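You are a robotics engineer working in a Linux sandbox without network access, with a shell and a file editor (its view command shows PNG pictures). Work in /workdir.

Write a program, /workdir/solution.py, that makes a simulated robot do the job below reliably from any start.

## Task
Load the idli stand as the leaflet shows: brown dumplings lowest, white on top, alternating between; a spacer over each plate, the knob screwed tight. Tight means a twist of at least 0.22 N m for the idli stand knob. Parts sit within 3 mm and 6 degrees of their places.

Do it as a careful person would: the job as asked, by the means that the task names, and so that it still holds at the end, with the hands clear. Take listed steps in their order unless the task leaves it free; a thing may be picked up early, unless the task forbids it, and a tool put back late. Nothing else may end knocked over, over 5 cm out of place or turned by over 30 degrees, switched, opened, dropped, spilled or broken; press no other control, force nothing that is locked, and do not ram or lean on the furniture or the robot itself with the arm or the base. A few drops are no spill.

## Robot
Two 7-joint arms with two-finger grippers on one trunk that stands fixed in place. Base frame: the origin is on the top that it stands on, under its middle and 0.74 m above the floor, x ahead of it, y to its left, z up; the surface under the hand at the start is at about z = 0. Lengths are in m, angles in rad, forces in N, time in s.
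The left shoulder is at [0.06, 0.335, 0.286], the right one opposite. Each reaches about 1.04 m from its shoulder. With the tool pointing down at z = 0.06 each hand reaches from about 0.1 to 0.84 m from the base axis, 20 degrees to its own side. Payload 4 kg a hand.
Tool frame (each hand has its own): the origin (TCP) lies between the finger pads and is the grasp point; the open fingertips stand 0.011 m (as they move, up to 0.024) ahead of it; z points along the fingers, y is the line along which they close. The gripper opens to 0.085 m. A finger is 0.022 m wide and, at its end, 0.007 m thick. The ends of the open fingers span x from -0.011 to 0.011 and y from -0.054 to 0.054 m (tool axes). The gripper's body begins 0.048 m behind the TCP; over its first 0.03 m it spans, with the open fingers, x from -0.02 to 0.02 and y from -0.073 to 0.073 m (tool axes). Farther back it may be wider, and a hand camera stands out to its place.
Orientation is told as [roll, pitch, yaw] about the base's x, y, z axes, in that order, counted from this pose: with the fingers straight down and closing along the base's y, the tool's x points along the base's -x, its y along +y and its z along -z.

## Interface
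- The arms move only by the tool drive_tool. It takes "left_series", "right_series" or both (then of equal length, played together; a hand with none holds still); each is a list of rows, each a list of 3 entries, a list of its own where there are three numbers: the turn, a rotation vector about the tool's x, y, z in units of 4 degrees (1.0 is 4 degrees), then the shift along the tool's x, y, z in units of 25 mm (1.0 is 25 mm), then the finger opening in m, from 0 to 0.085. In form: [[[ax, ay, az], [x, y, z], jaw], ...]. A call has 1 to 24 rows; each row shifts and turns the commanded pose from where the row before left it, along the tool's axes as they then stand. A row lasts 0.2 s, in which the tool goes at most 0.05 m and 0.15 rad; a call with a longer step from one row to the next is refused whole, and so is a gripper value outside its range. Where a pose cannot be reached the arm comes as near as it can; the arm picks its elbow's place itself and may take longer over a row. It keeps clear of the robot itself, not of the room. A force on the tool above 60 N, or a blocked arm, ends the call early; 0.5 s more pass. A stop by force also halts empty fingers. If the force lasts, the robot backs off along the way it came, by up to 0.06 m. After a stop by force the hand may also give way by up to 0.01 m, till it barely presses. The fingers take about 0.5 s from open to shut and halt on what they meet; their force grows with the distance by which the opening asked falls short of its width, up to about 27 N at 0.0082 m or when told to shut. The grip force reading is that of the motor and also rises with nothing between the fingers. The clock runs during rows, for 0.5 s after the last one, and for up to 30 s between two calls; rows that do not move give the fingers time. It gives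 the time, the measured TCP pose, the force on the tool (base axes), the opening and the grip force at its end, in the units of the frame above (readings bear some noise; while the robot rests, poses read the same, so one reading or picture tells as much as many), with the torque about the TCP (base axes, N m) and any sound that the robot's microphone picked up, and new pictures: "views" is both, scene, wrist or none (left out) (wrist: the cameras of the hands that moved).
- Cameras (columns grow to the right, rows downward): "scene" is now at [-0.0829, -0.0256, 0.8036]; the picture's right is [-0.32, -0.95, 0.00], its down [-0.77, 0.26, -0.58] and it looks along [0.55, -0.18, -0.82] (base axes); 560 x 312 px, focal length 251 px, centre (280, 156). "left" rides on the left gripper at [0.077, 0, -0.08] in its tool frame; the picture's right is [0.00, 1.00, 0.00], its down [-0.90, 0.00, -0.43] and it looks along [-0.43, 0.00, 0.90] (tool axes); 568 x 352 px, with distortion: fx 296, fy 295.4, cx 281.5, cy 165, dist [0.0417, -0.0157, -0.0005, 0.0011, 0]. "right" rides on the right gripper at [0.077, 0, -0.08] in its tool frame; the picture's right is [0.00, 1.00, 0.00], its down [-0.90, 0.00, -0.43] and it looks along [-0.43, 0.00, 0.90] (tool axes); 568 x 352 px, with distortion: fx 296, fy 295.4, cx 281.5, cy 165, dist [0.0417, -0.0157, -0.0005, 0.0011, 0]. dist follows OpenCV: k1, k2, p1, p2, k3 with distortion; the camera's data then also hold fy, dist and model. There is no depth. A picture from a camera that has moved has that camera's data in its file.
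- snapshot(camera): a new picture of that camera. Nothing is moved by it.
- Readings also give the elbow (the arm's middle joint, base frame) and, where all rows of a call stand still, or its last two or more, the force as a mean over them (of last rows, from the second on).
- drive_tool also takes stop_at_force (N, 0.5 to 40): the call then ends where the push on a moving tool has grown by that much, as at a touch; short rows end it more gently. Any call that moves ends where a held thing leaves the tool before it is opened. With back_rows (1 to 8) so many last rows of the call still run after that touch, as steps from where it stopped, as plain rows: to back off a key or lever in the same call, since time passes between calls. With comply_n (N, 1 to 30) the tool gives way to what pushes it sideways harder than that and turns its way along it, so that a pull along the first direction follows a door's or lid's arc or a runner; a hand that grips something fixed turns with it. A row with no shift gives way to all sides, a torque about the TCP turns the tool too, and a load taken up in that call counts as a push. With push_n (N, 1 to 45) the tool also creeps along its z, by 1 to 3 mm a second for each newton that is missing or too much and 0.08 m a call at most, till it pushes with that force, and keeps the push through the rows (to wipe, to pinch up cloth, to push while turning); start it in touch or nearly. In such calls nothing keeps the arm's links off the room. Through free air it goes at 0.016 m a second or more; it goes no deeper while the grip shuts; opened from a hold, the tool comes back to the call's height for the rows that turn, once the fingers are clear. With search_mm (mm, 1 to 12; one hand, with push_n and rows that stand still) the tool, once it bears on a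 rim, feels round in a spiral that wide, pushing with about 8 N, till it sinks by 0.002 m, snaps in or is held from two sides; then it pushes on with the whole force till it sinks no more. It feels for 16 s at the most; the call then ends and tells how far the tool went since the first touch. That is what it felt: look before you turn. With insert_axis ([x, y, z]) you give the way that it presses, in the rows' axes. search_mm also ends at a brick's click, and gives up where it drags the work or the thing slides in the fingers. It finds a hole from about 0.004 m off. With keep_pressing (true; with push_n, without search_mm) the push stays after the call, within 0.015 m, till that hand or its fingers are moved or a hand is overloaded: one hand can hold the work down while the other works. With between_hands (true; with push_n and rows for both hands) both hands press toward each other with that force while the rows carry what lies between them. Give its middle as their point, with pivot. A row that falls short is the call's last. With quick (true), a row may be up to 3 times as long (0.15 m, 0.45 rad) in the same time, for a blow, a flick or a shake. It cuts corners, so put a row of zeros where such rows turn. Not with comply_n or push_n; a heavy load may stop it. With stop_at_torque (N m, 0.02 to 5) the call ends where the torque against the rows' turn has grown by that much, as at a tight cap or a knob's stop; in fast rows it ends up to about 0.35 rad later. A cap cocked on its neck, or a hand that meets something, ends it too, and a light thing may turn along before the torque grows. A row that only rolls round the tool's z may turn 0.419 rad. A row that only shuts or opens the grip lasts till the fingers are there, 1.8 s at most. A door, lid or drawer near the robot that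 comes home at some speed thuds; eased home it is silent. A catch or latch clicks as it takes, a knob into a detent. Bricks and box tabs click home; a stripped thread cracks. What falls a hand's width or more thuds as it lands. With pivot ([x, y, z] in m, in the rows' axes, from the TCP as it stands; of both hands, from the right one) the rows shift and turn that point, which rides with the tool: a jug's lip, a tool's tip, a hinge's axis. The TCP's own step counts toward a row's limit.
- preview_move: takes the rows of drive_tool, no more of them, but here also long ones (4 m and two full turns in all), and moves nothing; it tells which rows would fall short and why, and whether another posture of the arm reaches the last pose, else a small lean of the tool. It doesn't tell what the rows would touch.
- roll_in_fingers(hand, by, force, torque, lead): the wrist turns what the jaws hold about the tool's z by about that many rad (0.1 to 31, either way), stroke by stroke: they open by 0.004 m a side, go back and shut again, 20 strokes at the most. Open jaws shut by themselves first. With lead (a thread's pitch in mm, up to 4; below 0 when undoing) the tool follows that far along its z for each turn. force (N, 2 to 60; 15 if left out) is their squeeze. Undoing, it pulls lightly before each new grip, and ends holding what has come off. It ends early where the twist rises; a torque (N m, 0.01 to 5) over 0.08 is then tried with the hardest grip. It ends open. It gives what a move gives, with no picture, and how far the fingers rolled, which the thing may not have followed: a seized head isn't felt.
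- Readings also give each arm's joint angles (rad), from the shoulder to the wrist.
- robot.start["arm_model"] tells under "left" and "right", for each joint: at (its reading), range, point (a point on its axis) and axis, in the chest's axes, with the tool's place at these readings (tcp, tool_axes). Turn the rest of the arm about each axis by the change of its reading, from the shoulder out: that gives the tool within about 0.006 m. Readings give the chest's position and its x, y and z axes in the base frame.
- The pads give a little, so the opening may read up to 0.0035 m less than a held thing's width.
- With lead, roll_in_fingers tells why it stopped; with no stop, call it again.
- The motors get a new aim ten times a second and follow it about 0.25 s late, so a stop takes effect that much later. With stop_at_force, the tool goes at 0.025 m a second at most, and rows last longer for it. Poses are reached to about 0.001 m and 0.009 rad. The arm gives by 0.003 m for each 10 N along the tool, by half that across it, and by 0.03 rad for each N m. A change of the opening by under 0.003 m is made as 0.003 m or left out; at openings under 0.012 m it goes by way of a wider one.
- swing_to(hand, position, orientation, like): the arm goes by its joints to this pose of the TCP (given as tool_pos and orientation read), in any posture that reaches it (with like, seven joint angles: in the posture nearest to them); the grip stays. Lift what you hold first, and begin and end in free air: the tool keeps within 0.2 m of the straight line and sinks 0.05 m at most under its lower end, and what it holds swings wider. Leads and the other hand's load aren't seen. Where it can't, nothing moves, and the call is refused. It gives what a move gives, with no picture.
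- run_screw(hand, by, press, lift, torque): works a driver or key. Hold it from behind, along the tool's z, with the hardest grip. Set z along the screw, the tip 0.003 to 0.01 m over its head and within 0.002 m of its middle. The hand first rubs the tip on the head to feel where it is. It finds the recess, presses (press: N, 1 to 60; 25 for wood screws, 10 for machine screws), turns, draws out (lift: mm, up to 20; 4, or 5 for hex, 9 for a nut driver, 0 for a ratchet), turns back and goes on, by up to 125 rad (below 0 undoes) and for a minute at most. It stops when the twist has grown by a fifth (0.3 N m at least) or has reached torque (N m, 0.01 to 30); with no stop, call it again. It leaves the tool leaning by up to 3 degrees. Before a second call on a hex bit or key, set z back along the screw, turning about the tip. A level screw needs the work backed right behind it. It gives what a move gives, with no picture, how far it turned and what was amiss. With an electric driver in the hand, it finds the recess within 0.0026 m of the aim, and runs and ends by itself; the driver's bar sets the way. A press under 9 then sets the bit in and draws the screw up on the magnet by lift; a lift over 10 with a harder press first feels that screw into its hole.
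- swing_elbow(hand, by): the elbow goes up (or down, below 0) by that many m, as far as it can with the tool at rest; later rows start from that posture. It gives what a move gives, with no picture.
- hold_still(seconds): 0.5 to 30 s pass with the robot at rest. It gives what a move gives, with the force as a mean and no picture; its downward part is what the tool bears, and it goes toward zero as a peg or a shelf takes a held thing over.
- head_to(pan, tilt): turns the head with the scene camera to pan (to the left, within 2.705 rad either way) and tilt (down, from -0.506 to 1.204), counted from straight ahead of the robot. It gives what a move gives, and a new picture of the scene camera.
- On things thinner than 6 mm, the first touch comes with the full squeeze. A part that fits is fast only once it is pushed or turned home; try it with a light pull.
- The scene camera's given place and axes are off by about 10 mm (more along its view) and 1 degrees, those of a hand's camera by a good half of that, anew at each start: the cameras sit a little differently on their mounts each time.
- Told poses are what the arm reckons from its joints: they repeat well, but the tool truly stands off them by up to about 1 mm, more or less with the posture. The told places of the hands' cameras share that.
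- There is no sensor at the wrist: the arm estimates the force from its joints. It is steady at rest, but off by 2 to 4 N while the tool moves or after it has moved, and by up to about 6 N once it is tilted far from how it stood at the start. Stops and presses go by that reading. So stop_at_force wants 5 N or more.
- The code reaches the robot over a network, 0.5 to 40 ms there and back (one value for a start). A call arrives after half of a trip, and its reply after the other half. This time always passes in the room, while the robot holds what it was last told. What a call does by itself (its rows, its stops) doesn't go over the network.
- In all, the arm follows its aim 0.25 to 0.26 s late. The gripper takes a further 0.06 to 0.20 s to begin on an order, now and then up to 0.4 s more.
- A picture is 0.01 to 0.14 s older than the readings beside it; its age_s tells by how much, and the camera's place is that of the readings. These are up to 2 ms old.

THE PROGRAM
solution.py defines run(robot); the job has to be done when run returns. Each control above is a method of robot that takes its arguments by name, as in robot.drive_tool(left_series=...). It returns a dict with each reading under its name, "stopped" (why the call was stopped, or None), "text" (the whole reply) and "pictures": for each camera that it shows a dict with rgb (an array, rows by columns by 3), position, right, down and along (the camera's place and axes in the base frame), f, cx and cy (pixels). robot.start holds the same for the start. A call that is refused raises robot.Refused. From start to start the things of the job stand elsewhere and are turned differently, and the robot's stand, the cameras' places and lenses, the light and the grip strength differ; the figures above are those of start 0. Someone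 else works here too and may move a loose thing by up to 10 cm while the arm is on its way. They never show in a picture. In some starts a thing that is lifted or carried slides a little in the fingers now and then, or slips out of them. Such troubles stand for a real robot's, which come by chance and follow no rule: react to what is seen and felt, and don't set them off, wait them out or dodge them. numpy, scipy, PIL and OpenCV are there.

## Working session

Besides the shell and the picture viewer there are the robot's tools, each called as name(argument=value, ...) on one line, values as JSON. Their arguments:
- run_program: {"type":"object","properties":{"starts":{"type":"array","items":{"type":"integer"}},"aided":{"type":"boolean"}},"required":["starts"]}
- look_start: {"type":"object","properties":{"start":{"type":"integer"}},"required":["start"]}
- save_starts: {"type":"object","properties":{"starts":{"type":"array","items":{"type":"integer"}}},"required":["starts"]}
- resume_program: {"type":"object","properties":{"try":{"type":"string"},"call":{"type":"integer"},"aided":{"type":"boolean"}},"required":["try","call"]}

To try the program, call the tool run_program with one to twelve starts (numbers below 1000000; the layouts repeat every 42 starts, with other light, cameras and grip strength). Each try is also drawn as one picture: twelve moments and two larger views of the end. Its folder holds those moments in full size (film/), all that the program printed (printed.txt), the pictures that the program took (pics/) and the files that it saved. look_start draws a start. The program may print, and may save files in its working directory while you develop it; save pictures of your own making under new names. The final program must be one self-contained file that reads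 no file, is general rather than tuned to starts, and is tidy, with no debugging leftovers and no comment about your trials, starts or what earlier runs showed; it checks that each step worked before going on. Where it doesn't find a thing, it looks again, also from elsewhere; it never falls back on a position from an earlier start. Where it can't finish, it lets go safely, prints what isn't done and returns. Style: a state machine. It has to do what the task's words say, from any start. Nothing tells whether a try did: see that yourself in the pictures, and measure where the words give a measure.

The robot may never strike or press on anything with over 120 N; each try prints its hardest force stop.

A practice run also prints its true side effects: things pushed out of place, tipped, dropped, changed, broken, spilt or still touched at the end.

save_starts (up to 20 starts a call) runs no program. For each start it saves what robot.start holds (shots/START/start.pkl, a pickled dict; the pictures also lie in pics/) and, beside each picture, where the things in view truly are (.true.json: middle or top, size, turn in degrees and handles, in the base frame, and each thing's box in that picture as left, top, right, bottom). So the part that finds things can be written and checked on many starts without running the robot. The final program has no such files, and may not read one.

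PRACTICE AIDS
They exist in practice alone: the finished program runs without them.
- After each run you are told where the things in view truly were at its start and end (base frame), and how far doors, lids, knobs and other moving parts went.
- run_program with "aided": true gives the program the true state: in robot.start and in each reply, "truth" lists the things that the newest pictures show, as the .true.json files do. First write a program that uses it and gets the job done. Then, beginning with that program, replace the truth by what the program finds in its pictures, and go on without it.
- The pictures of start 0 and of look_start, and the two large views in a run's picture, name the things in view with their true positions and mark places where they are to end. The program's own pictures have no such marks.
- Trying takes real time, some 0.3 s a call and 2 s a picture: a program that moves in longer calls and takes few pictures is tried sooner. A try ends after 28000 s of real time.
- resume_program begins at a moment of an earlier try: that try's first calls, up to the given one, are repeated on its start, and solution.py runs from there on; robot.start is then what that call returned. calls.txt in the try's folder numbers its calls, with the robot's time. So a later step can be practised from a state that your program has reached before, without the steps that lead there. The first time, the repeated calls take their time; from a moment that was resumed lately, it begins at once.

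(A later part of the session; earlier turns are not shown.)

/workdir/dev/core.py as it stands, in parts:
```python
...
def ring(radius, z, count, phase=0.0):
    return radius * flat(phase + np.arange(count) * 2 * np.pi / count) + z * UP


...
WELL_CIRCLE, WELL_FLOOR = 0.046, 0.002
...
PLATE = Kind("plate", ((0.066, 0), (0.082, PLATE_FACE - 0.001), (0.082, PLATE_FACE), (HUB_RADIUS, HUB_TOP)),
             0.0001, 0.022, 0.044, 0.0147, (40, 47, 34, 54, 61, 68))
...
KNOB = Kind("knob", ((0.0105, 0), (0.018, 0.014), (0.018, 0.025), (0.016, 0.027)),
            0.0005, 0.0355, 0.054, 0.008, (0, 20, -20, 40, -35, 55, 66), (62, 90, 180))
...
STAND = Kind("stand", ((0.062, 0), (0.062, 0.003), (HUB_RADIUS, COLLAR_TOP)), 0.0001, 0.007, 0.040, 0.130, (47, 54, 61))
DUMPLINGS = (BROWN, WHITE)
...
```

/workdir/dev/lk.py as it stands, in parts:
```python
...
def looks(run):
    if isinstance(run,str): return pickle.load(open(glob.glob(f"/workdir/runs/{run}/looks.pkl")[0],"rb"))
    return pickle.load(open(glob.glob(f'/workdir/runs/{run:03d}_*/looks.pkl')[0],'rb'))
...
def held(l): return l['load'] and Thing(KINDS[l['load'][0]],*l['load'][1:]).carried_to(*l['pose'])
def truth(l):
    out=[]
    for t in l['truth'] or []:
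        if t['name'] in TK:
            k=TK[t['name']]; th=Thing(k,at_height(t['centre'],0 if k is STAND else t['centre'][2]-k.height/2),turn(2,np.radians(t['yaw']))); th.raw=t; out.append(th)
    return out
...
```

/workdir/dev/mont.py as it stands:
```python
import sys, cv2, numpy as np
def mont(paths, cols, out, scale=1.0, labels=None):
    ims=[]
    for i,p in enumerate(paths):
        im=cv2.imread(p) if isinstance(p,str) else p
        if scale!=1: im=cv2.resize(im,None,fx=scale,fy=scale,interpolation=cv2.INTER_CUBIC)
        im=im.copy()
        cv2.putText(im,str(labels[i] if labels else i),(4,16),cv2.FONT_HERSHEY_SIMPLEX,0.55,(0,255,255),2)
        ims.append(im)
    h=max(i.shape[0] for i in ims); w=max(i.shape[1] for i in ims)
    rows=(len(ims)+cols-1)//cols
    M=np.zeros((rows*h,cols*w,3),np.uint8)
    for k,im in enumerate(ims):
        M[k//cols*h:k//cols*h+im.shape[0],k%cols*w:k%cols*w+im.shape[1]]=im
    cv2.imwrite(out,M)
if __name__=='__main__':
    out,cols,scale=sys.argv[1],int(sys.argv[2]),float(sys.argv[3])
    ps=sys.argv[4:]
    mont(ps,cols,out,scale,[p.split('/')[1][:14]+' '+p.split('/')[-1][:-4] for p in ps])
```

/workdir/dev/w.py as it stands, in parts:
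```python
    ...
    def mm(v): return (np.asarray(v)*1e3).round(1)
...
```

```bash
cd /workdir/dev; awk '/#18 knob/{f=1} f' ../runs/064_start102/log.txt | cut -c1-230 | head -70
```

```text
choose [467] looks 91-90 t802 r621 #18 knob left lean 40/40 cost 3.2 from [130.2 271.6   0. ] to [106.2 126.1   0. ] -> PICK
   part err n/a
   hold 0.0356 27.6
   load 92 True before n/a after n/a w 0.0356 27.7
carry [475] looks 92-92 t816 r629 top err [ 0.1 -0.5 -0. ] yaw0.0 tilt0/0
     * 481 drive_tool stopped in row 10 (left hand): the force on the tool changed by as much as   [111.3 122.7  32.4] F [0.2, -0.5, 0.5] Tz 0.1 w 0.0356 27.7
choose [485] looks 94-93 t825 r635 #18 knob right lean 0/0 cost 1.1 from [105.4 126.    0. ] to [332.1 130.5 154. ] -> CALIBRATE
   mount [-0.34, -0.18, 0.03] [-3.5 -3.2 -5. ] scatter 1.27 [12, 12, 11, 11, 11, 11, 12]
calibrate [485] looks 94-101 t904 r675 
choose [507] looks 102-101 t904 r675 #18 knob right lean 0/0 cost 0.9 from [105.4 126.    0. ] to [332.1 130.5 154. ] -> PICK
   part err n/a
   hold 0.0356 28.0
   load 103 True before n/a after n/a w 0.0356 27.7
carry [514] looks 103-103 t918 r683 top err [ 0.3 -1.3 -0. ] yaw-0.1 tilt0/0
     * 522 drive_tool stopped in row 4 (right hand): the force on the tool changed by as much as   [333.2 130.5 193.2] F [-1.0, 0.8, 1.1] Tz 0.23 w 0.0349 27.5
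screw [517] looks 104-104 TROUBLE the knob did not catch the thread []
   load 105 True before n/a after n/a w 0.0349 27.7
recover [529] looks 105-105 t942 r708 
   load 106 True before n/a after n/a w 0.0349 27.4
carry [531] looks 106-106 t946 r711 top err [ 1.4 -0.3 -0. ] yaw0.2 tilt0/0
     * 539 drive_tool stopped in row 5 (right hand): the force on the tool changed by as much as   [333.9 131.1 192.7] F [0.7, 2.4, -0.2] Tz 0.19 w 0.0349 28.0
screw [534] looks 107-107 TROUBLE the knob did not catch the thread []
   load 108 True before n/a after n/a w 0.0349 27.8
recover [546] looks 108-108 t969 r734 
   load 109 True before n/a after n/a w 0.0349 27.5
carry [548] looks 109-109 t972 r737 top err [ 0.9 -1.1 -0. ] yaw0.2 tilt0/0
     * 556 drive_tool stopped in row 4 (right hand): the force on the tool changed by as much as   [333.4 128.6 192.8] F [0.7, 0.8, 1.2] Tz 0.22 w 0.0349 27.4
screw [551] looks 110-110 TROUBLE the knob did not catch the thread []
   load 111 True before n/a after n/a w 0.0349 27.9
recover [563] looks 111-111 t996 r762 
put_back [565] looks 112-111 t1000 r764 
choose [573] looks 113-112 t1007 r768 #18 knob right lean 0/0 cost 0.9 from [104.5 125.2   0. ] to [129.5  50.2   0. ] -> INSPECT
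inspect [573] looks 113-115 t1043 r784 knob [128.6  50.2  19.5] n/a
choose [583] looks 116-115 t1043 r784 #18 knob right lean 0/0 cost 1.1 from [128.6  50.2   0. ] to [331.5 129.8 154. ] -> PICK
   part err n/a
   hold 0.0351 27.8
   load 117 True before n/a after n/a w 0.0351 27.4
carry [592] looks 117-117 t1070 r797 top err [ 0.4 -1.4 -0. ] yaw0.5 tilt0/0
     * 599 drive_tool stopped in row 5 (right hand): the force on the tool changed by as much as   [332.2 131.3 192.2] F [-0.7, 1.7, 1.4] Tz 0.14 w 0.0351 28.2
screw [595] looks 118-118 t1091 r820 2nd top err [ 0.4  0.6 -1. ] yaw-0.8 tilt0/1
   hold 0.0356 28.4
   stroke 3.90 of 5.23 step 0.30 False z 189.4 -> 187.8 F -15.9 -> -13.1 Tz 0.13 0.0356 27.8
   hold 0.0356 27.6
   stroke 3.41 of 4.59 step 0.30 False z 189.5 -> 187.8 F -14.6 -> -13.6 Tz 0.20 0.0356 27.4
   hold 0.0356 27.7
   stroke 3.43 of 4.59 step 0.30 False z 188.7 -> 187.5 F -14.7 -> -14.3 Tz 0.11 0.0356 27.8
   hold 0.0356 28.0
   stroke 3.39 of 4.64 step 0.30 False z 188.7 -> 187.3 F -15.9 -> -12.0 Tz 0.14 0.0356 27.7
   hold 0.0356 27.7
   stroke 3.38 of 4.60 step 0.30 False z 189.3 -> 187.6 F -14.7 -> -15.1 Tz 0.08 0.0356 27.3
   hold 0.0356 27.7
   stroke 3.50 of 4.66 step 0.30 False z 189.0 -> 187.5 F -15.9 -> -12.2 Tz 0.15 0.0356 27.6
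   hold 0.0356 27.9
     * 660 drive_tool stopped in row 16 (right hand): the torque grew by the amount asked; the co  [331.8 129.8 188.4] F [-1.0, 1.3, 1.3] Tz -0.06 w 0.0356 27.6
   stroke 3.18 of 4.60 step 0.30 True z 189.9 -> 188.4 F -15.5 -> -1.3 Tz -0.06 0.0356 27.6
   hold 0.0356 28.0
     * 666 drive_tool stopped in row 3 (right hand): the torque grew by the amount asked; the com  [332.2 129.2 188.8] F [-1.5, 1.6, -0.2] Tz -0.09 w 0.0356 27.6
   stroke 0.08 of 1.43 step 0.09 True z 188.8 -> 188.8 F -15.1 -> 0.2 Tz -0.09 0.0356 27.6
tighten [605] looks 119-118 t1211 r928 
check [670] looks 119-119 t1211 r929 goal-truth n/a top [ 0.8 -2.5 -0. ] yaw-0.7 tilt0/0
choose [671] looks 120-119 t1211 r929 #19 knob right lean 0/0 cost 1.1 from [127.4  51.5   0. ] to [331.5 129.8 154. ] -> REVIEW
   rev 120 white 1.4 sup 0.88 shown 1.00 True TRUE 0.4 tilt 0
   rev 120 white 1.7 sup 1.00 shown 1.00 True 
   rev 120 white 2.5 sup 1.00 shown 1.00 True TRUE 2.6 tilt 0
   rev 120 white 1.6 sup 0.84 shown 0.52 True 
   rev 121 white 1.4 sup 0.96 shown 1.00 True TRUE 0.4 tilt 0
   rev 121 white 1.7 sup 1.00 shown 1.00 True 
   rev 121 white 2.6 sup 1.00 shown 1.00 True TRUE 2.6 tilt 0
   rev 121 white 1.7 sup 0.90 shown 0.62 True 
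   rev 122 white 1.6 sup 1.00 shown 0.67 True TRUE 0.4 tilt 0
```

```bash
cd /workdir/dev; grep " rev \|^review\|finish" ../runs/064_start102/log.txt | cut -c1-200 | tail -24; grep -n "INWELL" ../runs/064_start102/log.txt | cut -c1-160 | tail -4; echo; grep -c "^review" ../runs/064*/log.txt; grep -h "^review" ../runs/064*/log.txt | awk '{split($4,a,"-"); print a[2]-a[1]+1}' | sort | uniq -c; ./py lk.py 064_start102 94 96 99 101 104 120
```

```text
   rev 65 brown 0.9 sup 0.94 shown 1.00 True TRUE 1.3 tilt 0
   rev 65 white 0.9 sup 0.97 shown 0.79 True TRUE 1.1 tilt 0
   rev 65 brown 0.7 sup 1.00 shown 1.00 True TRUE 1.0 tilt 0
   rev 65 white 1.0 sup 1.00 shown 1.00 True 
review [331] looks 65-65 t587 r472 
   rev 90 white 0.4 sup 1.00 shown 1.00 True TRUE 0.8 tilt 0
   rev 90 white 1.2 sup 1.00 shown 1.00 True 
   rev 90 white 1.1 sup 1.00 shown 1.00 True TRUE 0.8 tilt 0
   rev 90 white 0.5 sup 1.00 shown 1.00 True 
review [465] looks 90-90 t802 r621 
   rev 120 white 1.4 sup 0.88 shown 1.00 True TRUE 0.4 tilt 0
   rev 120 white 1.7 sup 1.00 shown 1.00 True 
   rev 120 white 2.5 sup 1.00 shown 1.00 True TRUE 2.6 tilt 0
   rev 120 white 1.6 sup 0.84 shown 0.52 True 
   rev 121 white 1.4 sup 0.96 shown 1.00 True TRUE 0.4 tilt 0
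   rev 121 white 1.7 sup 1.00 shown 1.00 True 
   rev 121 white 2.6 sup 1.00 shown 1.00 True TRUE 2.6 tilt 0
   rev 121 white 1.7 sup 0.90 shown 0.62 True 
   rev 122 white 1.6 sup 1.00 shown 0.67 True TRUE 0.4 tilt 0
   rev 122 white 1.9 sup 1.00 shown 1.00 True 
   rev 122 white 2.4 sup 1.00 shown 1.00 True TRUE 2.6 tilt 0
   rev 122 white 1.9 sup 1.00 shown 0.94 True 
review [671] looks 120-122 t1232 r938 
finish [678] looks 123-122 t1240 r940 
104:check [289] looks 56-56 t524 r421 goal-truth [ 0.4  0.4 -0.5] tilt0/0 top [ 0.3 -0.5  0. ] yaw0.2 tilt0/0 INWELL 1.1
112:check [309] looks 60-60 t557 r444 goal-truth [ 0.1  0.6 -0.5] tilt0/0 top [ 0.1 -0.5  0. ] yaw0.2 tilt0/0 INWELL 1.0
152:check [399] looks 77-77 t708 r556 goal-truth [-0.4  0.   0.5] tilt0/0 top [ 0.3 -0.1 -0. ] yaw0.0 tilt0/0 INWELL 0.8
167:check [442] looks 85-85 t768 r599 goal-truth [ 0.4 -0.2 -0.5] tilt0/0 top [-0.4  0.  -0. ] yaw0.1 tilt0/0 INWELL 0.8

../runs/064_start100/log.txt:4
../runs/064_start101/log.txt:4
../runs/064_start102/log.txt:4
../runs/064_start103/log.txt:4
../runs/064_start104/log.txt:4
../runs/064_start105/log.txt:4
../runs/064_start106/log.txt:5
../runs/064_start107/log.txt:4
../runs/064_start96/log.txt:6
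../runs/064_start97/log.txt:4
../runs/064_start98/log.txt:4
../runs/064_start99/log.txt:4
     37 1
      5 2
      9 3
```

View /workdir/dev/m1.png

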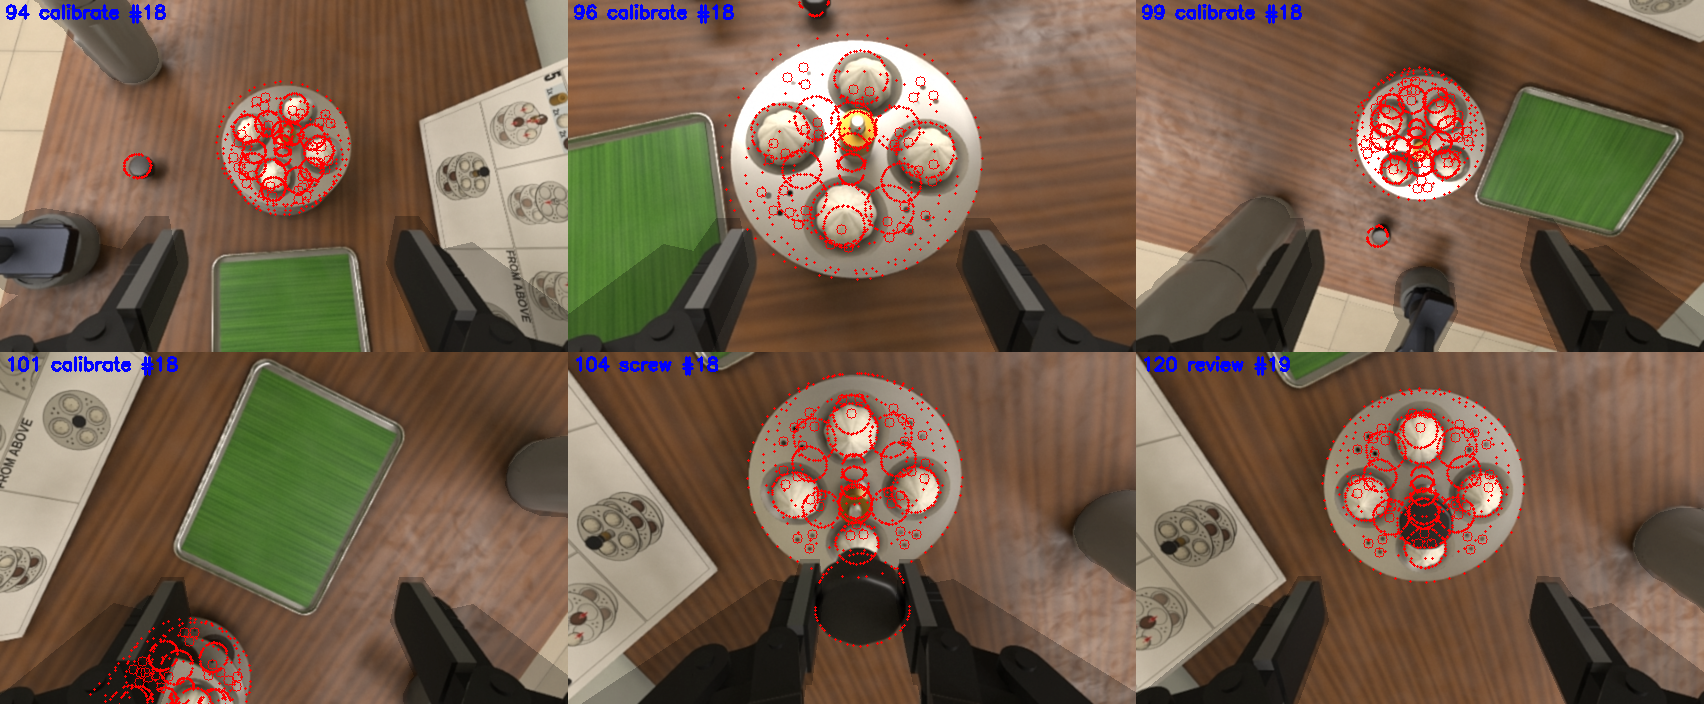

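```bash
cd /workdir/dev; cat > t4.py <<'EOF'
from lk import *
import os
def offs(l):
    T=truth(l); out={}
    for d in T:
        if d.kind not in DUMPLINGS or d.at[2]<0.015: continue
        P=[p for p in T if p.kind is PLATE and abs(p.at[2]+0.002-d.at[2])<0.005]
        if P:
            p=P[0]; o=(d.at-p.at)@p.axes; k=int(np.arctan2(o[1],o[0])%(2*np.pi)//(np.pi/2)); w=ring(WELL_CIRCLE,0,4,np.pi/4)[k]
            out[(round((d.at[2]-0.024)/0.044),k)]=(o-w)[:2]*1e3
    return out
for d in sorted(glob.glob(f'/workdir/runs/{sys.argv[1]}*')):
    ls=looks(os.path.basename(d)); pre={}; post={}
    for l in ls:
        if l['done']==18 and l['state'] in('screw','tighten'): break
        for k,v in offs(l).items(): pre.setdefault(k,[]).append(v)
    for l in ls:
        if l['done']==19 or l['done']==18 and l['state']=='check':
            for k,v in offs(l).items(): post.setdefault(k,[]).append(v)
    print(d[-8:],' '.join(f"{k[0]}:{np.hypot(*np.mean(pre[k][-4:],0)):.1f}>{np.hypot(*post[k][-1]):.1f}({np.hypot(*(post[k][-1]-np.mean(pre[k][-4:],0))):.1f})" for k in sorted(post) if k in pre))
EOF
./py t4.py 064; sed -n '/    def calibrate/,/    def candidates/p' ../src/m_job.py | tail -16
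```

```text
start100 0:2.1>0.5(1.6) 0:1.3>1.1(0.7) 0:0.7>0.5(0.8) 0:1.2>1.2(0.6) 1:2.1>0.7(1.7) 1:0.8>0.7(1.5) 1:0.7>1.1(0.7) 1:0.7>1.1(0.7) 2:1.7>1.5(0.3)
start101 0:0.3>0.3(0.0) 0:0.9>0.9(0.0) 0:1.8>1.8(0.0) 0:0.7>0.7(0.0) 1:0.9>0.9(0.0) 1:1.5>1.5(0.0) 1:1.2>0.2(1.0) 1:0.8>0.2(1.0) 2:0.3>1.1(1.4) 2:1.1>1.7(1.4) 2:0.7>1.2(1.4)
start102 0:1.3>3.0(1.8) 0:0.3>2.6(2.8) 0:1.1>1.1(0.4) 0:0.8>1.4(2.2) 1:1.0>3.4(2.5) 1:1.3>0.9(0.5) 1:1.1>2.4(1.3) 2:0.8>0.4(0.8) 2:0.8>2.6(2.9)
start103 0:1.2>0.6(1.1) 0:1.3>1.1(0.2) 0:1.2>1.0(0.9) 0:1.5>1.1(0.4) 1:1.3>1.2(0.7) 1:0.7>0.3(0.8) 1:1.0>1.4(1.7) 1:1.0>0.3(0.8) 2:1.0>0.6(1.5) 2:0.2>1.1(1.2)
start104 0:0.3>0.7(1.0) 0:0.3>0.7(0.7) 0:1.1>1.6(0.7) 0:0.3>0.7(0.7) 1:0.9>1.0(0.2) 1:1.1>1.0(0.3) 1:2.3>2.2(0.4) 1:1.2>1.4(1.0) 2:0.9>0.7(1.4) 2:0.3>0.7(0.9)
start105 0:1.1>1.8(2.1) 0:1.1>0.8(1.9) 0:0.5>1.8(1.5) 0:1.1>1.4(0.3) 1:1.0>2.1(1.9) 1:1.0>1.7(0.9) 1:0.1>0.3(0.4) 1:1.0>0.3(0.7) 2:0.8>1.1(1.8) 2:0.8>1.2(0.9) 2:0.3>1.0(1.2) 2:0.3>1.7(1.3)
start106 0:2.2>1.9(0.8) 0:0.4>1.8(1.6) 0:1.2>1.6(0.7) 0:0.4>1.1(1.5) 1:0.2>0.9(1.0) 1:0.8>0.9(0.7) 1:1.5>2.4(1.9) 1:1.3>2.5(1.4) 2:1.3>1.1(0.3)
start107 0:0.4>0.7(0.3) 0:1.7>1.4(0.3) 0:0.7>0.7(1.3) 0:0.7>0.8(1.0) 1:0.9>1.4(0.9) 1:0.5>0.5(1.0) 1:0.7>0.5(0.9) 1:0.9>0.5(0.5) 2:1.0>0.8(0.3)
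_start96 0:1.2>1.4(0.3) 0:0.7>0.9(0.3) 0:1.0>0.6(0.8) 0:0.4>0.6(0.8) 1:0.5>0.6(1.0) 1:0.5>0.5(0.0) 1:0.5>0.6(1.0) 2:0.4>0.9(1.2) 2:0.7>0.4(0.8)
_start97 0:0.9>1.7(1.3) 0:1.0>0.8(1.1) 0:2.1>2.0(1.0) 0:0.9>1.5(0.8) 1:1.2>0.4(0.8) 1:1.6>1.7(0.1) 1:1.0>2.0(1.3) 1:1.2>0.4(0.8) 2:0.1>0.3(0.4) 2:1.5>1.8(1.3)
_start98 0:0.7>1.2(0.6) 0:1.7>1.7(1.3) 0:0.8>1.7(1.1) 0:0.8>1.2(1.0) 1:0.9>0.7(0.7) 1:1.4>1.9(0.4) 1:0.5>1.6(1.2) 1:0.9>1.2(2.0) 2:0.8>1.1(1.8)
_start99 0:1.5>2.4(0.9) 0:0.9>2.0(1.7) 0:0.9>0.4(0.5) 0:0.9>1.4(0.6) 1:1.2>0.9(0.6) 1:0.3>1.0(0.8) 1:0.8>0.4(0.5) 2:1.5>0.7(0.9) 2:0.5>0.7(0.6)
            if len(views) == 7:
                break
        if len(views) < 4:
            raise Trouble("the plate's holes do not show well enough")
        first = sightings[0].thing
        level = Thing(PLATE, at_height(first.at, plate.at[2]), turn(2, first.yaw))
        mount, scatter = measure_mount(views, sightings, level)
        if scatter > 1.6:
            raise Trouble("the pictures of the plate disagree")
        self.hand.mount = mount
        self.look_at_tray(world.tray.centre)
        return State.CHOOSE

    # ------------------------------------------------------------ deciding

    def candidates(self):
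```

```bash
cd /workdir/dev; cat > t5.py <<'EOF'
import sys; run=sys.argv[1]; sys.argv[1]='zzz'
from t4 import *
ls=looks(run)
for i,l in enumerate(ls):
    if l['done']<18 or l['state']=='calibrate': continue
    T=truth(l); o=offs(l)
    print(i,l['state'][:6],[(t.kind.name[:2],*mm(t.at).astype(int).tolist(),int(t.raw['yaw']),t.raw['tilt']) for t in T if t.kind in(STAND,PLATE) and (t.kind is STAND or t.at[2]>0.1)],' '.join(f"{k[0]}{k[1]}:{o[k][0]:.1f},{o[k][1]:.1f}" for k in sorted(o)))
EOF
./py t5.py 064_start102; ./py t5.py 064_start105;  ./py t5.py 064_start106; awk '$1>=595 && $1<=612' ../runs/064_start102/calls.txt | cut -c1-150
```

```text
595 1070.2 s snapshot
596 1074.6 s drive_tool
597 1074.7 s snapshot
598 1075.9 s drive_tool
599 1077.3 s drive_tool
600 1078.6 s drive_tool
601 1088.3 s drive_tool
602 1089.0 s drive_tool
603 1089.7 s drive_tool
604 1090.4 s drive_tool
605 1091.1 s drive_tool
606 1091.8 s drive_tool
607 1094.0 s drive_tool
608 1099.2 s drive_tool
609 1100.0 s drive_tool
610 1100.7 s drive_tool
611 1101.4 s drive_tool
612 1102.7 s drive_toolTraceback (most recent call last):
  File "/workdir/dev/t5.py", line 3, in <module>
    ls=looks(run)
  File "/workdir/dev/lk.py", line 11, in looks
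    return pickle.load(open(glob.glob(f'/workdir/runs/{run:03d}_*/looks.pkl')[0],'rb'))
                                                      ^^^^^^^^^
TypeError: unsupported format string passed to function.__format__
Traceback (most recent call last):
  File "/workdir/dev/t5.py", line 3, in <module>
    ls=looks(run)
  File "/workdir/dev/lk.py", line 11, in looks
    return pickle.load(open(glob.glob(f'/workdir/runs/{run:03d}_*/looks.pkl')[0],'rb'))
                                                      ^^^^^^^^^
TypeError: unsupported format string passed to function.__format__
Traceback (most recent call last):
  File "/workdir/dev/t5.py", line 3, in <module>
    ls=looks(run)
  File "/workdir/dev/lk.py", line 11, in looks
    return pickle.load(open(glob.glob(f'/workdir/runs/{run:03d}_*/looks.pkl')[0],'rb'))
                                                      ^^^^^^^^^
TypeError: unsupported format string passed to function.__format__
```

```bash
cd /workdir/dev; sed -i 's/run=sys.argv\[1\]; sys.argv/RUN=sys.argv[1]; sys.argv/; s/looks(run)/looks(RUN)/' t5.py; ./py t5.py 064_start102; ./py t5.py 064_start105;  ./py t5.py 064_start106; awk '/#18 knob/{f=1} f' ../runs/064_start105/log.txt | grep -v "hold\| rev " | cut -c1-200
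```

```text
90 review [('st', 332, 131, 0, -104, 0), ('pl', 332, 131, 110, 117, 0)] 00:0.4,1.2 01:-0.3,-0.1 02:-0.4,1.0 03:-0.1,-0.8 10:0.9,0.4 12:0.7,1.1 13:1.1,0.3 20:-0.5,-0.6 22:0.5,0.6
91 pick [('st', 332, 131, 0, -104, 0), ('pl', 332, 131, 110, 117, 0)] 00:0.4,1.2 01:-0.3,-0.1 02:-0.4,1.0 03:-0.1,-0.8 10:0.9,0.4 12:0.7,1.1 13:1.1,0.3 20:-0.5,-0.6 22:0.5,0.6
92 carry [('st', 332, 131, 0, -104, 0), ('pl', 332, 131, 110, 117, 0)] 00:0.4,1.2 01:-0.3,-0.1 02:-0.4,1.0 03:-0.1,-0.8 10:0.9,0.4 12:0.7,1.1 13:1.1,0.3 20:-0.5,-0.6 22:0.5,0.6
93 set_do [('st', 332, 131, 0, -104, 0), ('pl', 332, 131, 110, 117, 0)] 00:0.4,1.2 01:-0.3,-0.1 02:-0.4,1.0 03:-0.1,-0.8 10:0.9,0.4 12:0.7,1.1 13:1.1,0.3 20:-0.5,-0.6 22:0.5,0.6
102 pick [('st', 332, 131, 0, -104, 0), ('pl', 332, 131, 110, 117, 0)] 00:0.4,1.2 01:-0.3,-0.1 02:-0.4,1.0 03:-0.1,-0.8 10:0.9,0.4 12:0.7,1.1 13:1.1,0.3 20:-0.5,-0.6 22:0.5,0.6
103 carry [('st', 332, 131, 0, -104, 0), ('pl', 332, 131, 110, 117, 0)] 00:0.4,1.2 01:-0.3,-0.1 02:-0.4,1.0 03:-0.1,-0.8 10:0.9,0.4 12:0.7,1.1 13:1.1,0.3 20:-0.5,-0.6 22:0.5,0.6
104 screw [('st', 332, 131, 0, -104, 0), ('pl', 332, 131, 110, 117, 0)] 00:0.4,1.2 01:-0.3,-0.1 02:-0.4,1.0 03:-0.1,-0.8 10:0.9,0.4 12:0.7,1.1 13:1.1,0.3 20:-0.5,-0.6 22:0.5,0.6
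105 recove [('st', 332, 131, 0, -103, 0), ('pl', 331, 130, 110, 117, 0)] 00:0.5,-0.2 01:0.2,0.5 02:-1.4,0.7 03:-0.7,-1.4 10:-0.0,0.1 12:0.7,1.1 13:1.1,0.3 20:0.4,-1.0 22:1.4,0.1
106 carry [('st', 332, 131, 0, -103, 0), ('pl', 331, 130, 110, 117, 0)] 00:0.5,-0.2 01:0.2,0.5 02:-1.4,0.7 03:-0.7,-1.4 10:-0.0,0.1 12:0.7,1.1 13:1.1,0.3 20:0.4,-1.0 22:1.4,0.1
107 screw [('st', 332, 131, 0, -103, 0), ('pl', 331, 130, 110, 117, 0)] 00:0.5,-0.2 01:0.2,0.5 02:-1.4,0.7 03:-0.7,-1.4 10:-0.0,0.1 12:0.7,1.1 13:1.1,0.3 20:0.4,-1.0 22:1.4,0.1
108 recove [('st', 332, 131, 0, -103, 0), ('pl', 331, 130, 110, 117, 0)] 00:1.0,0.6 01:0.2,0.5 02:-0.9,1.6 03:-0.2,-0.5 10:1.5,-0.2 12:0.1,1.7 13:0.5,-0.2 20:-0.5,-0.6 22:1.4,0.1
109 carry [('st', 332, 131, 0, -103, 0), ('pl', 331, 130, 110, 117, 0)] 00:1.0,0.6 01:0.2,0.5 02:-0.9,1.6 03:-0.2,-0.5 10:1.5,-0.2 12:0.1,1.7 13:0.5,-0.2 20:-0.5,-0.6 22:1.4,0.1
110 screw [('st', 332, 131, 0, -103, 0), ('pl', 331, 130, 110, 117, 0)] 00:1.0,0.6 01:0.2,0.5 02:-0.9,1.6 03:-0.2,-0.5 10:1.5,-0.2 12:0.1,1.7 13:0.5,-0.2 20:-0.5,-0.6 22:1.4,0.1
111 recove [('st', 331, 130, 0, -103, 0), ('pl', 331, 130, 110, 117, 0)] 00:1.9,2.4 01:1.2,2.3 02:-0.0,1.1 03:0.7,1.3 10:2.5,0.1 12:0.4,0.7 13:1.7,-0.9 20:-1.4,-0.1 22:-1.7,0.6
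112 set_do [('st', 331, 130, 0, -103, 0), ('pl', 331, 130, 110, 117, 0)] 00:1.9,2.4 01:1.2,2.3 02:-0.0,1.1 03:0.7,1.3 10:2.5,0.1 12:0.4,0.7 13:1.7,-0.9 20:-1.4,-0.1 22:-1.7,0.6
113 inspec [('st', 331, 130, 0, -103, 0), ('pl', 331, 130, 110, 117, 0)] 00:1.9,2.4 01:1.2,2.3 02:-0.0,1.1 03:0.7,1.3 10:2.5,0.1 12:0.4,0.7 13:1.7,-0.9 20:-1.4,-0.1 22:-1.7,0.6
114 inspec [('st', 331, 130, 0, -103, 0), ('pl', 331, 130, 110, 117, 0)] 00:1.9,2.4 01:1.2,2.3 02:-0.0,1.1 03:0.7,1.3 10:2.5,0.1 12:0.4,0.7 13:1.7,-0.9 20:-1.4,-0.1 22:-1.7,0.6
115 inspec [('st', 331, 130, 0, -103, 0), ('pl', 331, 130, 110, 117, 0)] 00:1.9,2.4 01:1.2,2.3 02:-0.0,1.1 03:0.7,1.3 10:2.5,0.1 12:0.4,0.7 13:1.7,-0.9 20:-1.4,-0.1 22:-1.7,0.6
116 pick [('st', 331, 130, 0, -103, 0), ('pl', 331, 130, 110, 117, 0)] 00:1.9,2.4 01:1.2,2.3 02:-0.0,1.1 03:0.7,1.3 10:2.5,0.1 12:0.4,0.7 13:1.7,-0.9 20:-1.4,-0.1 22:-1.7,0.6
117 carry [('st', 331, 130, 0, -103, 0), ('pl', 331, 130, 110, 117, 0)] 00:1.9,2.4 01:1.2,2.3 02:-0.0,1.1 03:0.7,1.3 10:2.5,0.1 12:0.4,0.7 13:1.7,-0.9 20:-1.4,-0.1 22:-1.7,0.6
118 screw [('st', 331, 130, 0, -103, 0), ('pl', 331, 130, 110, 117, 0)] 00:1.9,2.4 01:1.2,2.3 02:-0.0,1.1 03:0.7,1.3 10:2.5,0.1 12:0.4,0.7 13:1.7,-0.9 20:-1.4,-0.1 22:-1.7,0.6
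119 check [('st', 332, 131, 0, -102, 0), ('pl', 332, 130, 110, 118, 0)] 00:1.0,2.9 01:1.2,2.3 02:-0.0,1.1 03:0.7,1.3 10:3.4,0.4 12:0.4,0.7 13:2.4,0.3 20:-0.4,0.2 22:-2.3,1.2
120 review [('st', 332, 131, 0, -102, 0), ('pl', 332, 130, 110, 118, 0)] 00:1.0,2.9 01:1.2,2.3 02:-0.0,1.1 03:0.7,1.3 10:3.4,0.4 12:0.4,0.7 13:2.4,0.3 20:-0.4,0.2 22:-2.3,1.2
121 review [('st', 332, 131, 0, -102, 0), ('pl', 332, 130, 110, 118, 0)] 00:1.0,2.9 01:1.2,2.3 02:-0.0,1.1 03:0.7,1.3 10:3.4,0.4 12:0.4,0.7 13:2.4,0.3 20:-0.4,0.2 22:-2.3,1.2
122 review [('st', 332, 131, 0, -102, 0), ('pl', 332, 130, 110, 118, 0)] 00:1.0,2.9 01:1.2,2.3 02:-0.0,1.1 03:0.7,1.3 10:3.4,0.4 12:0.4,0.7 13:2.4,0.3 20:-0.4,0.2 22:-2.3,1.2
93 review [('st', 427, 143, 0, 97, 0), ('pl', 427, 142, 110, -115, 0)] 00:-0.0,-1.1 01:1.1,-0.0 02:-0.4,-0.2 03:-1.1,0.0 10:-0.2,-1.0 11:1.0,-0.2 12:-0.1,0.0 20:0.1,-0.8 22:0.3,-0.1
94 pick [('st', 427, 143, 0, 97, 0), ('pl', 427, 142, 110, -115, 0)] 00:-0.0,-1.1 01:1.1,-0.0 02:-0.4,-0.2 03:-1.1,0.0 10:-0.2,-1.0 11:1.0,-0.2 12:-0.1,0.0 20:0.1,-0.8 22:0.3,-0.1
95 carry [('st', 427, 143, 0, 97, 0), ('pl', 427, 142, 110, -115, 0)] 00:-0.0,-1.1 01:1.1,-0.0 02:-0.4,-0.2 03:-1.1,0.0 10:-0.2,-1.0 11:1.0,-0.2 12:-0.1,0.0 20:0.1,-0.8 22:0.3,-0.1
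96 set_do [('st', 427, 143, 0, 97, 0), ('pl', 427, 142, 110, -115, 0)] 00:-0.0,-1.1 01:1.1,-0.0 02:-0.4,-0.2 03:-1.1,0.0 10:-0.2,-1.0 11:1.0,-0.2 12:-0.1,0.0 20:0.1,-0.8 22:0.3,-0.1
105 pick [('st', 427, 143, 0, 97, 0), ('pl', 427, 142, 110, -115, 0)] 00:-0.0,-1.1 01:1.1,-0.0 02:-0.4,-0.2 03:-1.1,0.0 10:-0.2,-1.0 11:1.0,-0.2 12:-0.1,0.0 13:-1.0,0.2 20:0.1,-0.8 21:0.8,0.1 22:0.3,-0.1 23:0.1,0.3
106 carry [('st', 427, 143, 0, 97, 0), ('pl', 427, 142, 110, -115, 0)] 00:-0.0,-1.1 01:1.1,-0.0 02:-0.4,-0.2 03:-1.1,0.0 10:-0.2,-1.0 11:1.0,-0.2 12:-0.1,0.0 13:-1.0,0.2 20:0.1,-0.8 22:0.3,-0.1 23:0.1,0.3
107 screw [('st', 427, 143, 0, 97, 0), ('pl', 427, 142, 110, -115, 0)] 00:-0.0,-1.1 01:1.1,-0.0 02:-0.4,-0.2 03:-1.1,0.0 10:-0.2,-1.0 11:1.0,-0.2 12:-0.1,0.0 13:-1.0,0.2 20:0.1,-0.8 22:0.3,-0.1 23:0.1,0.3
108 check [('st', 426, 144, 0, 100, 0), ('pl', 425, 144, 110, -112, 0)] 00:-1.8,0.1 01:-0.8,0.0 02:-1.7,0.6 03:-1.4,0.1 10:1.8,-1.1 11:1.6,0.4 12:0.1,0.3 13:-0.3,0.1 20:-0.7,0.8 22:-0.0,1.0 23:0.4,1.6
109 review [('st', 426, 144, 0, 100, 0), ('pl', 425, 144, 110, -112, 0)] 00:-1.8,0.1 01:-0.8,0.0 02:-1.7,0.6 03:-1.4,0.1 10:1.8,-1.1 11:1.6,0.4 12:0.1,0.3 13:-0.3,0.1 20:-0.7,0.8 22:-0.0,1.0 23:0.4,1.6
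110 review [('st', 426, 144, 0, 100, 0), ('pl', 425, 144, 110, -112, 0)] 00:-1.8,0.1 01:-0.8,0.0 02:-1.7,0.6 03:-1.4,0.1 10:1.8,-1.1 11:1.6,0.4 12:0.1,0.3 13:-0.3,0.1 20:-0.7,0.8 21:0.7,1.0 22:-0.0,1.0 23:0.4,1.6
98 review [('st', 441, 160, 0, 78, 0), ('pl', 442, 159, 110, -119, 0)] 00:-0.6,2.1 01:0.1,-0.4 02:0.1,-1.2 03:-0.1,0.4 10:0.0,0.2 11:0.8,-0.2 12:0.7,-1.4 13:-1.1,-0.7 21:0.3,-1.2
99 pick [('st', 441, 160, 0, 78, 0), ('pl', 442, 159, 110, -119, 0)] 00:-0.6,2.1 01:0.1,-0.4 02:0.1,-1.2 03:-0.1,0.4 10:0.0,0.2 11:0.8,-0.2 12:0.7,-1.4 13:-1.1,-0.7 21:0.3,-1.2
100 carry [('st', 441, 160, 0, 78, 0), ('pl', 442, 159, 110, -119, 0)] 00:-0.6,2.1 01:0.1,-0.4 02:0.1,-1.2 03:-0.1,0.4 10:0.0,0.2 11:0.8,-0.2 12:0.7,-1.4 13:-1.1,-0.7 21:0.3,-1.2
101 screw [('st', 441, 160, 0, 78, 0), ('pl', 442, 159, 110, -119, 0)] 00:-0.6,2.1 01:0.1,-0.4 02:0.1,-1.2 03:-0.1,0.4 10:0.0,0.2 11:0.8,-0.2 12:0.7,-1.4 13:-1.1,-0.7 21:0.3,-1.2
102 check [('st', 441, 160, 0, 80, 0), ('pl', 440, 160, 110, -118, 0)] 00:0.2,1.8 01:1.7,-0.2 02:0.7,-1.4 03:0.1,-1.1 10:-0.7,-0.4 11:0.4,-0.7 12:-1.1,-2.2 13:-1.3,-2.1 21:-0.0,-1.1
103 review [('st', 441, 160, 0, 80, 0), ('pl', 440, 160, 110, -118, 0)] 00:0.2,1.8 01:1.7,-0.2 02:0.7,-1.4 03:0.1,-1.1 10:-0.7,-0.4 11:0.4,-0.7 12:-1.1,-2.2 13:-1.3,-2.1 21:-0.0,-1.1
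104 review [('st', 441, 160, 0, 80, 0), ('pl', 440, 160, 110, -118, 0)] 00:0.2,1.8 01:1.7,-0.2 02:0.7,-1.4 03:0.1,-1.1 10:-0.7,-0.4 11:0.4,-0.7 12:-1.1,-2.2 13:-1.3,-2.1 21:-0.0,-1.1
105 review [('st', 441, 160, 0, 80, 0), ('pl', 440, 160, 110, -118, 0)] 00:0.2,1.8 01:1.7,-0.2 02:0.7,-1.4 03:0.1,-1.1 10:-0.7,-0.4 11:0.4,-0.7 12:-1.1,-2.2 13:-1.3,-2.1 21:-0.0,-1.1
choose [469] looks 94-93 t775 r632 #18 knob left lean 40/40 cost 2.3 from [142.6 203.7   0. ] to [209.2 173.    0. ] -> PICK
   part err n/a
   load 95 True before n/a after n/a w 0.0356 23.8
carry [478] looks 95-95 t798 r643 top err [-1.3  0.2 -0. ] yaw-0.3 tilt0/0
     * 482 drive_tool stopped in row 10 (left hand): the force on the tool changed by as much as   [214.8 169.8  32.7] F [-1.3, -3.1, 1.4] Tz -0.07 w 0.0356 24.0
choose [486] looks 97-96 t806 r648 #18 knob right lean 0/0 cost 0.9 from [208.3 172.8   0. ] to [425.7 142.2 154. ] -> CALIBRATE
   mount [-0.05, 0.02, -0.22] [ 2.1 -4.  11.2] scatter 0.62 [12, 12, 12, 12, 11, 11, 11]
calibrate [486] looks 97-104 t880 r687 
choose [507] looks 105-104 t880 r688 #18 knob right lean 0/0 cost 0.8 from [208.3 172.8   0. ] to [425.7 142.2 154. ] -> PICK
   part err n/a
   load 106 True before n/a after n/a w 0.0356 23.3
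carry [514] looks 106-106 t896 r697 top err [-1.1  0.9 -0. ] yaw-0.0 tilt0/0
     * 522 drive_tool stopped in row 5 (right hand): the force on the tool changed by as much as   [425.9 144.9 192.9] F [1.9, -0.9, 1.6] Tz 0.04 w 0.0356 23.3
screw [517] looks 107-107 t916 r718 2nd top err [ 1.2  0.4 -0. ] yaw-0.1 tilt0/0
   stroke 4.29 of 5.26 step 0.30 False z 189.3 -> 187.8 F -15.5 -> -11.8 Tz 0.09 0.0356 22.9
   stroke 3.89 of 4.84 step 0.30 False z 188.2 -> 186.9 F -14.4 -> -13.4 Tz 0.09 0.0356 23.8
   stroke 4.09 of 4.94 step 0.30 False z 188.3 -> 187.4 F -15.5 -> -13.9 Tz 0.00 0.0351 23.6
   stroke 3.90 of 4.90 step 0.30 False z 188.6 -> 187.1 F -14.3 -> -11.7 Tz 0.04 0.0356 23.7
   stroke 3.99 of 4.88 step 0.30 False z 187.9 -> 187.1 F -15.6 -> -13.0 Tz 0.03 0.0356 23.8
   stroke 3.81 of 4.86 step 0.30 False z 188.7 -> 187.3 F -14.5 -> -13.0 Tz 0.09 0.0356 23.6
   stroke 3.80 of 4.80 step 0.30 False z 189.2 -> 187.6 F -14.3 -> -12.8 Tz 0.11 0.0351 24.0
     * 591 drive_tool stopped in row 11 (right hand): the torque grew by the amount asked; the co  [426.6 143.9 186. ] F [-1.0, -0.6, 0.2] Tz -0.09 w 0.0356 23.7
   stroke 2.46 of 4.86 step 0.30 True z 188.8 -> 186.0 F -15.5 -> -0.2 Tz -0.09 0.0356 23.7
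     * 597 drive_tool stopped in row 3 (right hand): the torque grew by the amount asked; the com  [427.1 144.7 187.5] F [1.3, 0.9, 1.0] Tz -0.11 w 0.0356 24.2
   stroke 0.06 of 1.80 step 0.09 True z 188.4 -> 187.5 F -15.0 -> -1.0 Tz -0.11 0.0356 24.2
tighten [528] looks 108-107 t1054 r841 
check [601] looks 108-108 t1054 r842 goal-truth n/a top [-0.8  0.5 -0. ] yaw0.5 tilt0/0
choose [602] looks 109-108 t1054 r842 #19 knob right lean 0/0 cost 0.8 from [210.3 173.8  -0. ] to [425.7 142.2 154. ] -> REVIEW
review [602] looks 109-110 t1065 r847 
choose [607] looks 111-110 t1065 r847 #19 knob right lean 0/0 cost 0.8 from [210.3 173.8  -0. ] to [425.7 142.2 154. ] -> FINISH
finish [607] looks 111-110 t1072 r850 
```

```bash
cd /workdir/dev; grep -c "did not catch" ../runs/0[3-6]*/log.txt | grep -v ":0"; echo; grep -l "^screw" ../runs/0[4-6]*/log.txt | wc -l; cat > t6.py <<'EOF'
from lk import *
import os,re
for d in sorted(glob.glob('/workdir/runs/0[4-6]*')):
    if not os.path.exists(d+'/looks.pkl') or not os.path.exists(d+'/log.txt'): continue
    s=open(d+'/log.txt').read()
    M=re.findall(r'\* \d+ drive_tool stopped in row \d+ \(\w+ hand\): the force[^\[]*\[\s*(\S+)\s+(\S+)\s+(\S+)\s*\][^\n]*\n(?:\s+\*[^\n]*\n)*screw \[\d+\] looks (\d+)-\d+ (\S+)',s)
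    if not M: continue
    ls=looks(os.path.basename(d))
    for x,y,z,i,r in M:
        l=ls[int(i)]; S=[t for t in truth(l) if t.kind is STAND]; K=[t for t in truth(l) if t.kind is KNOB]
        if not S: continue
        h=held(l); off=h.at-l['pose'][0]
        p=np.array([float(x),float(y),0])+off*1e3*[1,1,0]-S[0].at*1e3
        print(d[-12:],'MISS' if r=='TROUBLE' else 'ok  ',z,'knob-stand',p[:2],'%.1f'%np.hypot(*p[:2]),'inhand',mm(l['load'][1]),'kerr',mm(h.at-K[0].at) if K else '', K[0].raw['tilt'] if K else '',l['width'],re.findall(r'scatter (\S+)',s))
EOF
./py t6.py
```

```text
../runs/043_start44/log.txt:1
../runs/043_start45/log.txt:1
../runs/043_start54/log.txt:1
../runs/047_start13/log.txt:1
../runs/047_start14/log.txt:3
../runs/051_start19/log.txt:1
../runs/064_start102/log.txt:3

53Traceback (most recent call last):
  File "/workdir/dev/t6.py", line 12, in <module>
    h=held(l); off=h.at-l['pose'][0]
                   ^^^^
AttributeError: 'NoneType' object has no attribute 'at'
```

```bash
cd /workdir/dev; sed -i 's/        if not S: continue/        if not S or not l["load"]: continue/' t6.py; ./py t6.py | cut -c1-170
```

```text
/043_start45 MISS 194. knob-stand [ 1.7 -1.2] 2.1 inhand [-0.1 -0.3 29.6] kerr   0.0352 ['0.38', '0.67']
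/043_start54 MISS 193.1 knob-stand [0.7 1.1] 1.3 inhand [ 0.9  0.4 30.3] kerr   0.0352 ['0.39', '0.38']
/047_start13 MISS 193.7 knob-stand [-2.5  0.9] 2.7 inhand [ 0.3 -0.1 29.9] kerr   0.0357 ['0.46', '1.00']
/047_start14 MISS 193.5 knob-stand [1.6 2.5] 3.0 inhand [ 0.3  0.  30.8] kerr   0.0356 ['0.40', '0.82']
/047_start14 MISS 193.3 knob-stand [-2.4 -0.1] 2.4 inhand [ 1.8  0.5 28.9] kerr   0.0356 ['0.40', '0.82']
/047_start14 MISS 191.2 knob-stand [-2.8 -0.6] 2.9 inhand [ 2.   0.7 24.2] kerr   0.0353 ['0.40', '0.82']
/051_start19 MISS 192.2 knob-stand [ 0.7 -1.1] 1.3 inhand [-0.1  0.  29.3] kerr [ 0.6 -1.  -0.4] 0 0.0351 []
/054_start19 ok   192.4 knob-stand [ 0.7 -0.6] 0.9 inhand [ 0.3  0.4 29.7] kerr [ 1.1 -0.1 -0.5] 1 0.0351 []
/055_start47 ok   193.1 knob-stand [ 0.1 -0.9] 0.9 inhand [ 0.   0.9 29.9] kerr   0.0355 ['0.50', '0.37']
/055_start57 ok   191.8 knob-stand [1.6 0.3] 1.6 inhand [ 0.2 -0.3 29.9] kerr   0.0355 ['0.23', '0.84']
/055_start58 ok   193.7 knob-stand [ 0.6 -1.9] 2.0 inhand [-0.7  0.3 30.3] kerr   0.0355 ['0.28']
/055_start60 ok   192.4 knob-stand [0.4 0.2] 0.5 inhand [ 0.2  0.2 30.8] kerr   0.0356 ['0.26', '0.53']
/055_start62 ok   193.9 knob-stand [1.1 0.4] 1.1 inhand [ 0.3  0.6 29.9] kerr   0.0355 ['0.39', '1.30']
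/055_start63 ok   193.5 knob-stand [-0.5  0.1] 0.5 inhand [-0.4  0.  30. ] kerr   0.0355 ['0.45', '0.58']
/055_start66 ok   192.4 knob-stand [1.  0.4] 1.1 inhand [ 0.7  0.3 30.6] kerr   0.0357 ['0.30', '0.44']
/055_start67 ok   192.7 knob-stand [-0.8  0.4] 0.9 inhand [-1.1 -0.2 28.7] kerr   0.0356 ['0.43', '0.68']
/055_start68 ok   198.2 knob-stand [-0.9 -2.2] 2.4 inhand [ 2.8  0.2 29.6] kerr   0.0352 ['0.54', '0.37']
/055_start69 ok   192.3 knob-stand [ 0.9 -0.4] 0.9 inhand [-0.4  0.5 29.6] kerr   0.0352 ['0.46', '0.37']
/055_start70 ok   193. knob-stand [1.4 0.3] 1.5 inhand [ 0.1 -0.6 28.9] kerr   0.0347 ['0.19', '0.76']
/060_start64 ok   192.3 knob-stand [ 0.4 -1.8] 1.9 inhand [-0.5 -0.7 29.8] kerr [ 0.6 -1.3 -0.1] 0 0.0356 []
/061_start84 ok   193.8 knob-stand [-1.5  0. ] 1.5 inhand [-0.4 -0.6 29.1] kerr   0.0355 ['0.86', '0.58']
/061_start85 ok   192. knob-stand [0.9 1. ] 1.3 inhand [ 0.4  0.3 31.2] kerr   0.0357 ['0.39', '0.38']
/061_start86 ok   192.8 knob-stand [0.6 1.1] 1.3 inhand [ 0.4 -0.5 30.1] kerr   0.0357 ['0.37', '0.94']
/061_start87 ok   192.8 knob-stand [-0.3  0.2] 0.4 inhand [ 0.1  0.1 30.8] kerr   0.0356 ['0.47', '0.34']
/061_start89 ok   193.4 knob-stand [-0.4  0.4] 0.5 inhand [ 0.2 -0.1 29.1] kerr   0.0357 ['0.44', '0.85']
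/061_start90 ok   192.2 knob-stand [ 0.1 -0.2] 0.3 inhand [-0.5 -0.2 28.1] kerr   0.0356 ['0.36', '0.41']
/061_start91 ok   193.4 knob-stand [-0.4 -0.2] 0.4 inhand [-0.8  0.4 29. ] kerr   0.0352 ['0.36', '0.27']
/061_start92 ok   193.1 knob-stand [-0.2 -1.7] 1.7 inhand [-0.   0.9 29.2] kerr   0.0353 ['0.24', '0.26']
/061_start93 ok   191.9 knob-stand [ 1.  -0.2] 1.0 inhand [-0.1 -0.4 31.6] kerr   0.0355 ['0.28']
/061_start95 ok   191.5 knob-stand [ 0.6 -0.5] 0.8 inhand [ 0.1  0.4 29.4] kerr   0.0355 ['0.46', '0.52']
064_start100 ok   192.9 knob-stand [1.  1.6] 1.9 inhand [-0.1  0.7 29.8] kerr   0.0356 ['0.35']
064_start101 ok   192.7 knob-stand [1.2 0.2] 1.3 inhand [ 0.  -0.2 29.7] kerr   0.0357 ['0.31', '0.38']
064_start102 MISS 193.2 knob-stand [ 0.5 -0.5] 0.7 inhand [ 0.3  0.6 28.8] kerr   0.0351 ['0.30', '1.27']
064_start102 MISS 192.7 knob-stand [ 0.7 -0.2] 0.7 inhand [ 0.7  1.2 27.5] kerr   0.0349 ['0.30', '1.27']
064_start102 MISS 192.8 knob-stand [-0.6 -2.9] 3.0 inhand [ 1.2  1.8 26.9] kerr   0.0349 ['0.30', '1.27']
064_start102 ok   192.2 knob-stand [0.9 1.2] 1.5 inhand [ 0.2  0.4 28.4] kerr   0.0351 ['0.30', '1.27']
064_start103 ok   192. knob-stand [ 0.9 -1.1] 1.4 inhand [-0.2 -0.5 28.7] kerr   0.0351 ['0.30', '0.34']
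064_start104 ok   191.9 knob-stand [1.5 0.4] 1.6 inhand [ 0.2 -0.3 29.6] kerr   0.0353 ['0.53', '0.45']
064_start105 ok   192.9 knob-stand [-0.9  1. ] 1.3 inhand [ 0.1 -1.1 29.7] kerr   0.0356 ['0.28', '0.62']
064_start106 ok   192.8 knob-stand [ 0.  -1.3] 1.3 inhand [ 0.  -0.4 27.7] kerr   0.0355 ['0.48']
064_start107 ok   192.6 knob-stand [-0.  -0.7] 0.7 inhand [ 0.4 -0.9 30.1] kerr   0.0355 ['0.38']
/064_start96 ok   192.5 knob-stand [ 0.4 -1.7] 1.7 inhand [ 0.3 -0.4 29.3] kerr   0.0356 ['0.46', '0.41']
/064_start97 ok   193.1 knob-stand [ 0.2 -2. ] 2.0 inhand [ 0.   0.6 30. ] kerr   0.0355 ['0.61', '0.38']
/064_start98 ok   193.2 knob-stand [ 0.1 -2.3] 2.3 inhand [ 0.2  0.5 29.1] kerr   0.0356 ['0.41', '0.50']
/064_start99 ok   193.6 knob-stand [ 0.2 -1.4] 1.4 inhand [-0.   0.5 31.6] kerr   0.0351 ['0.70']
```

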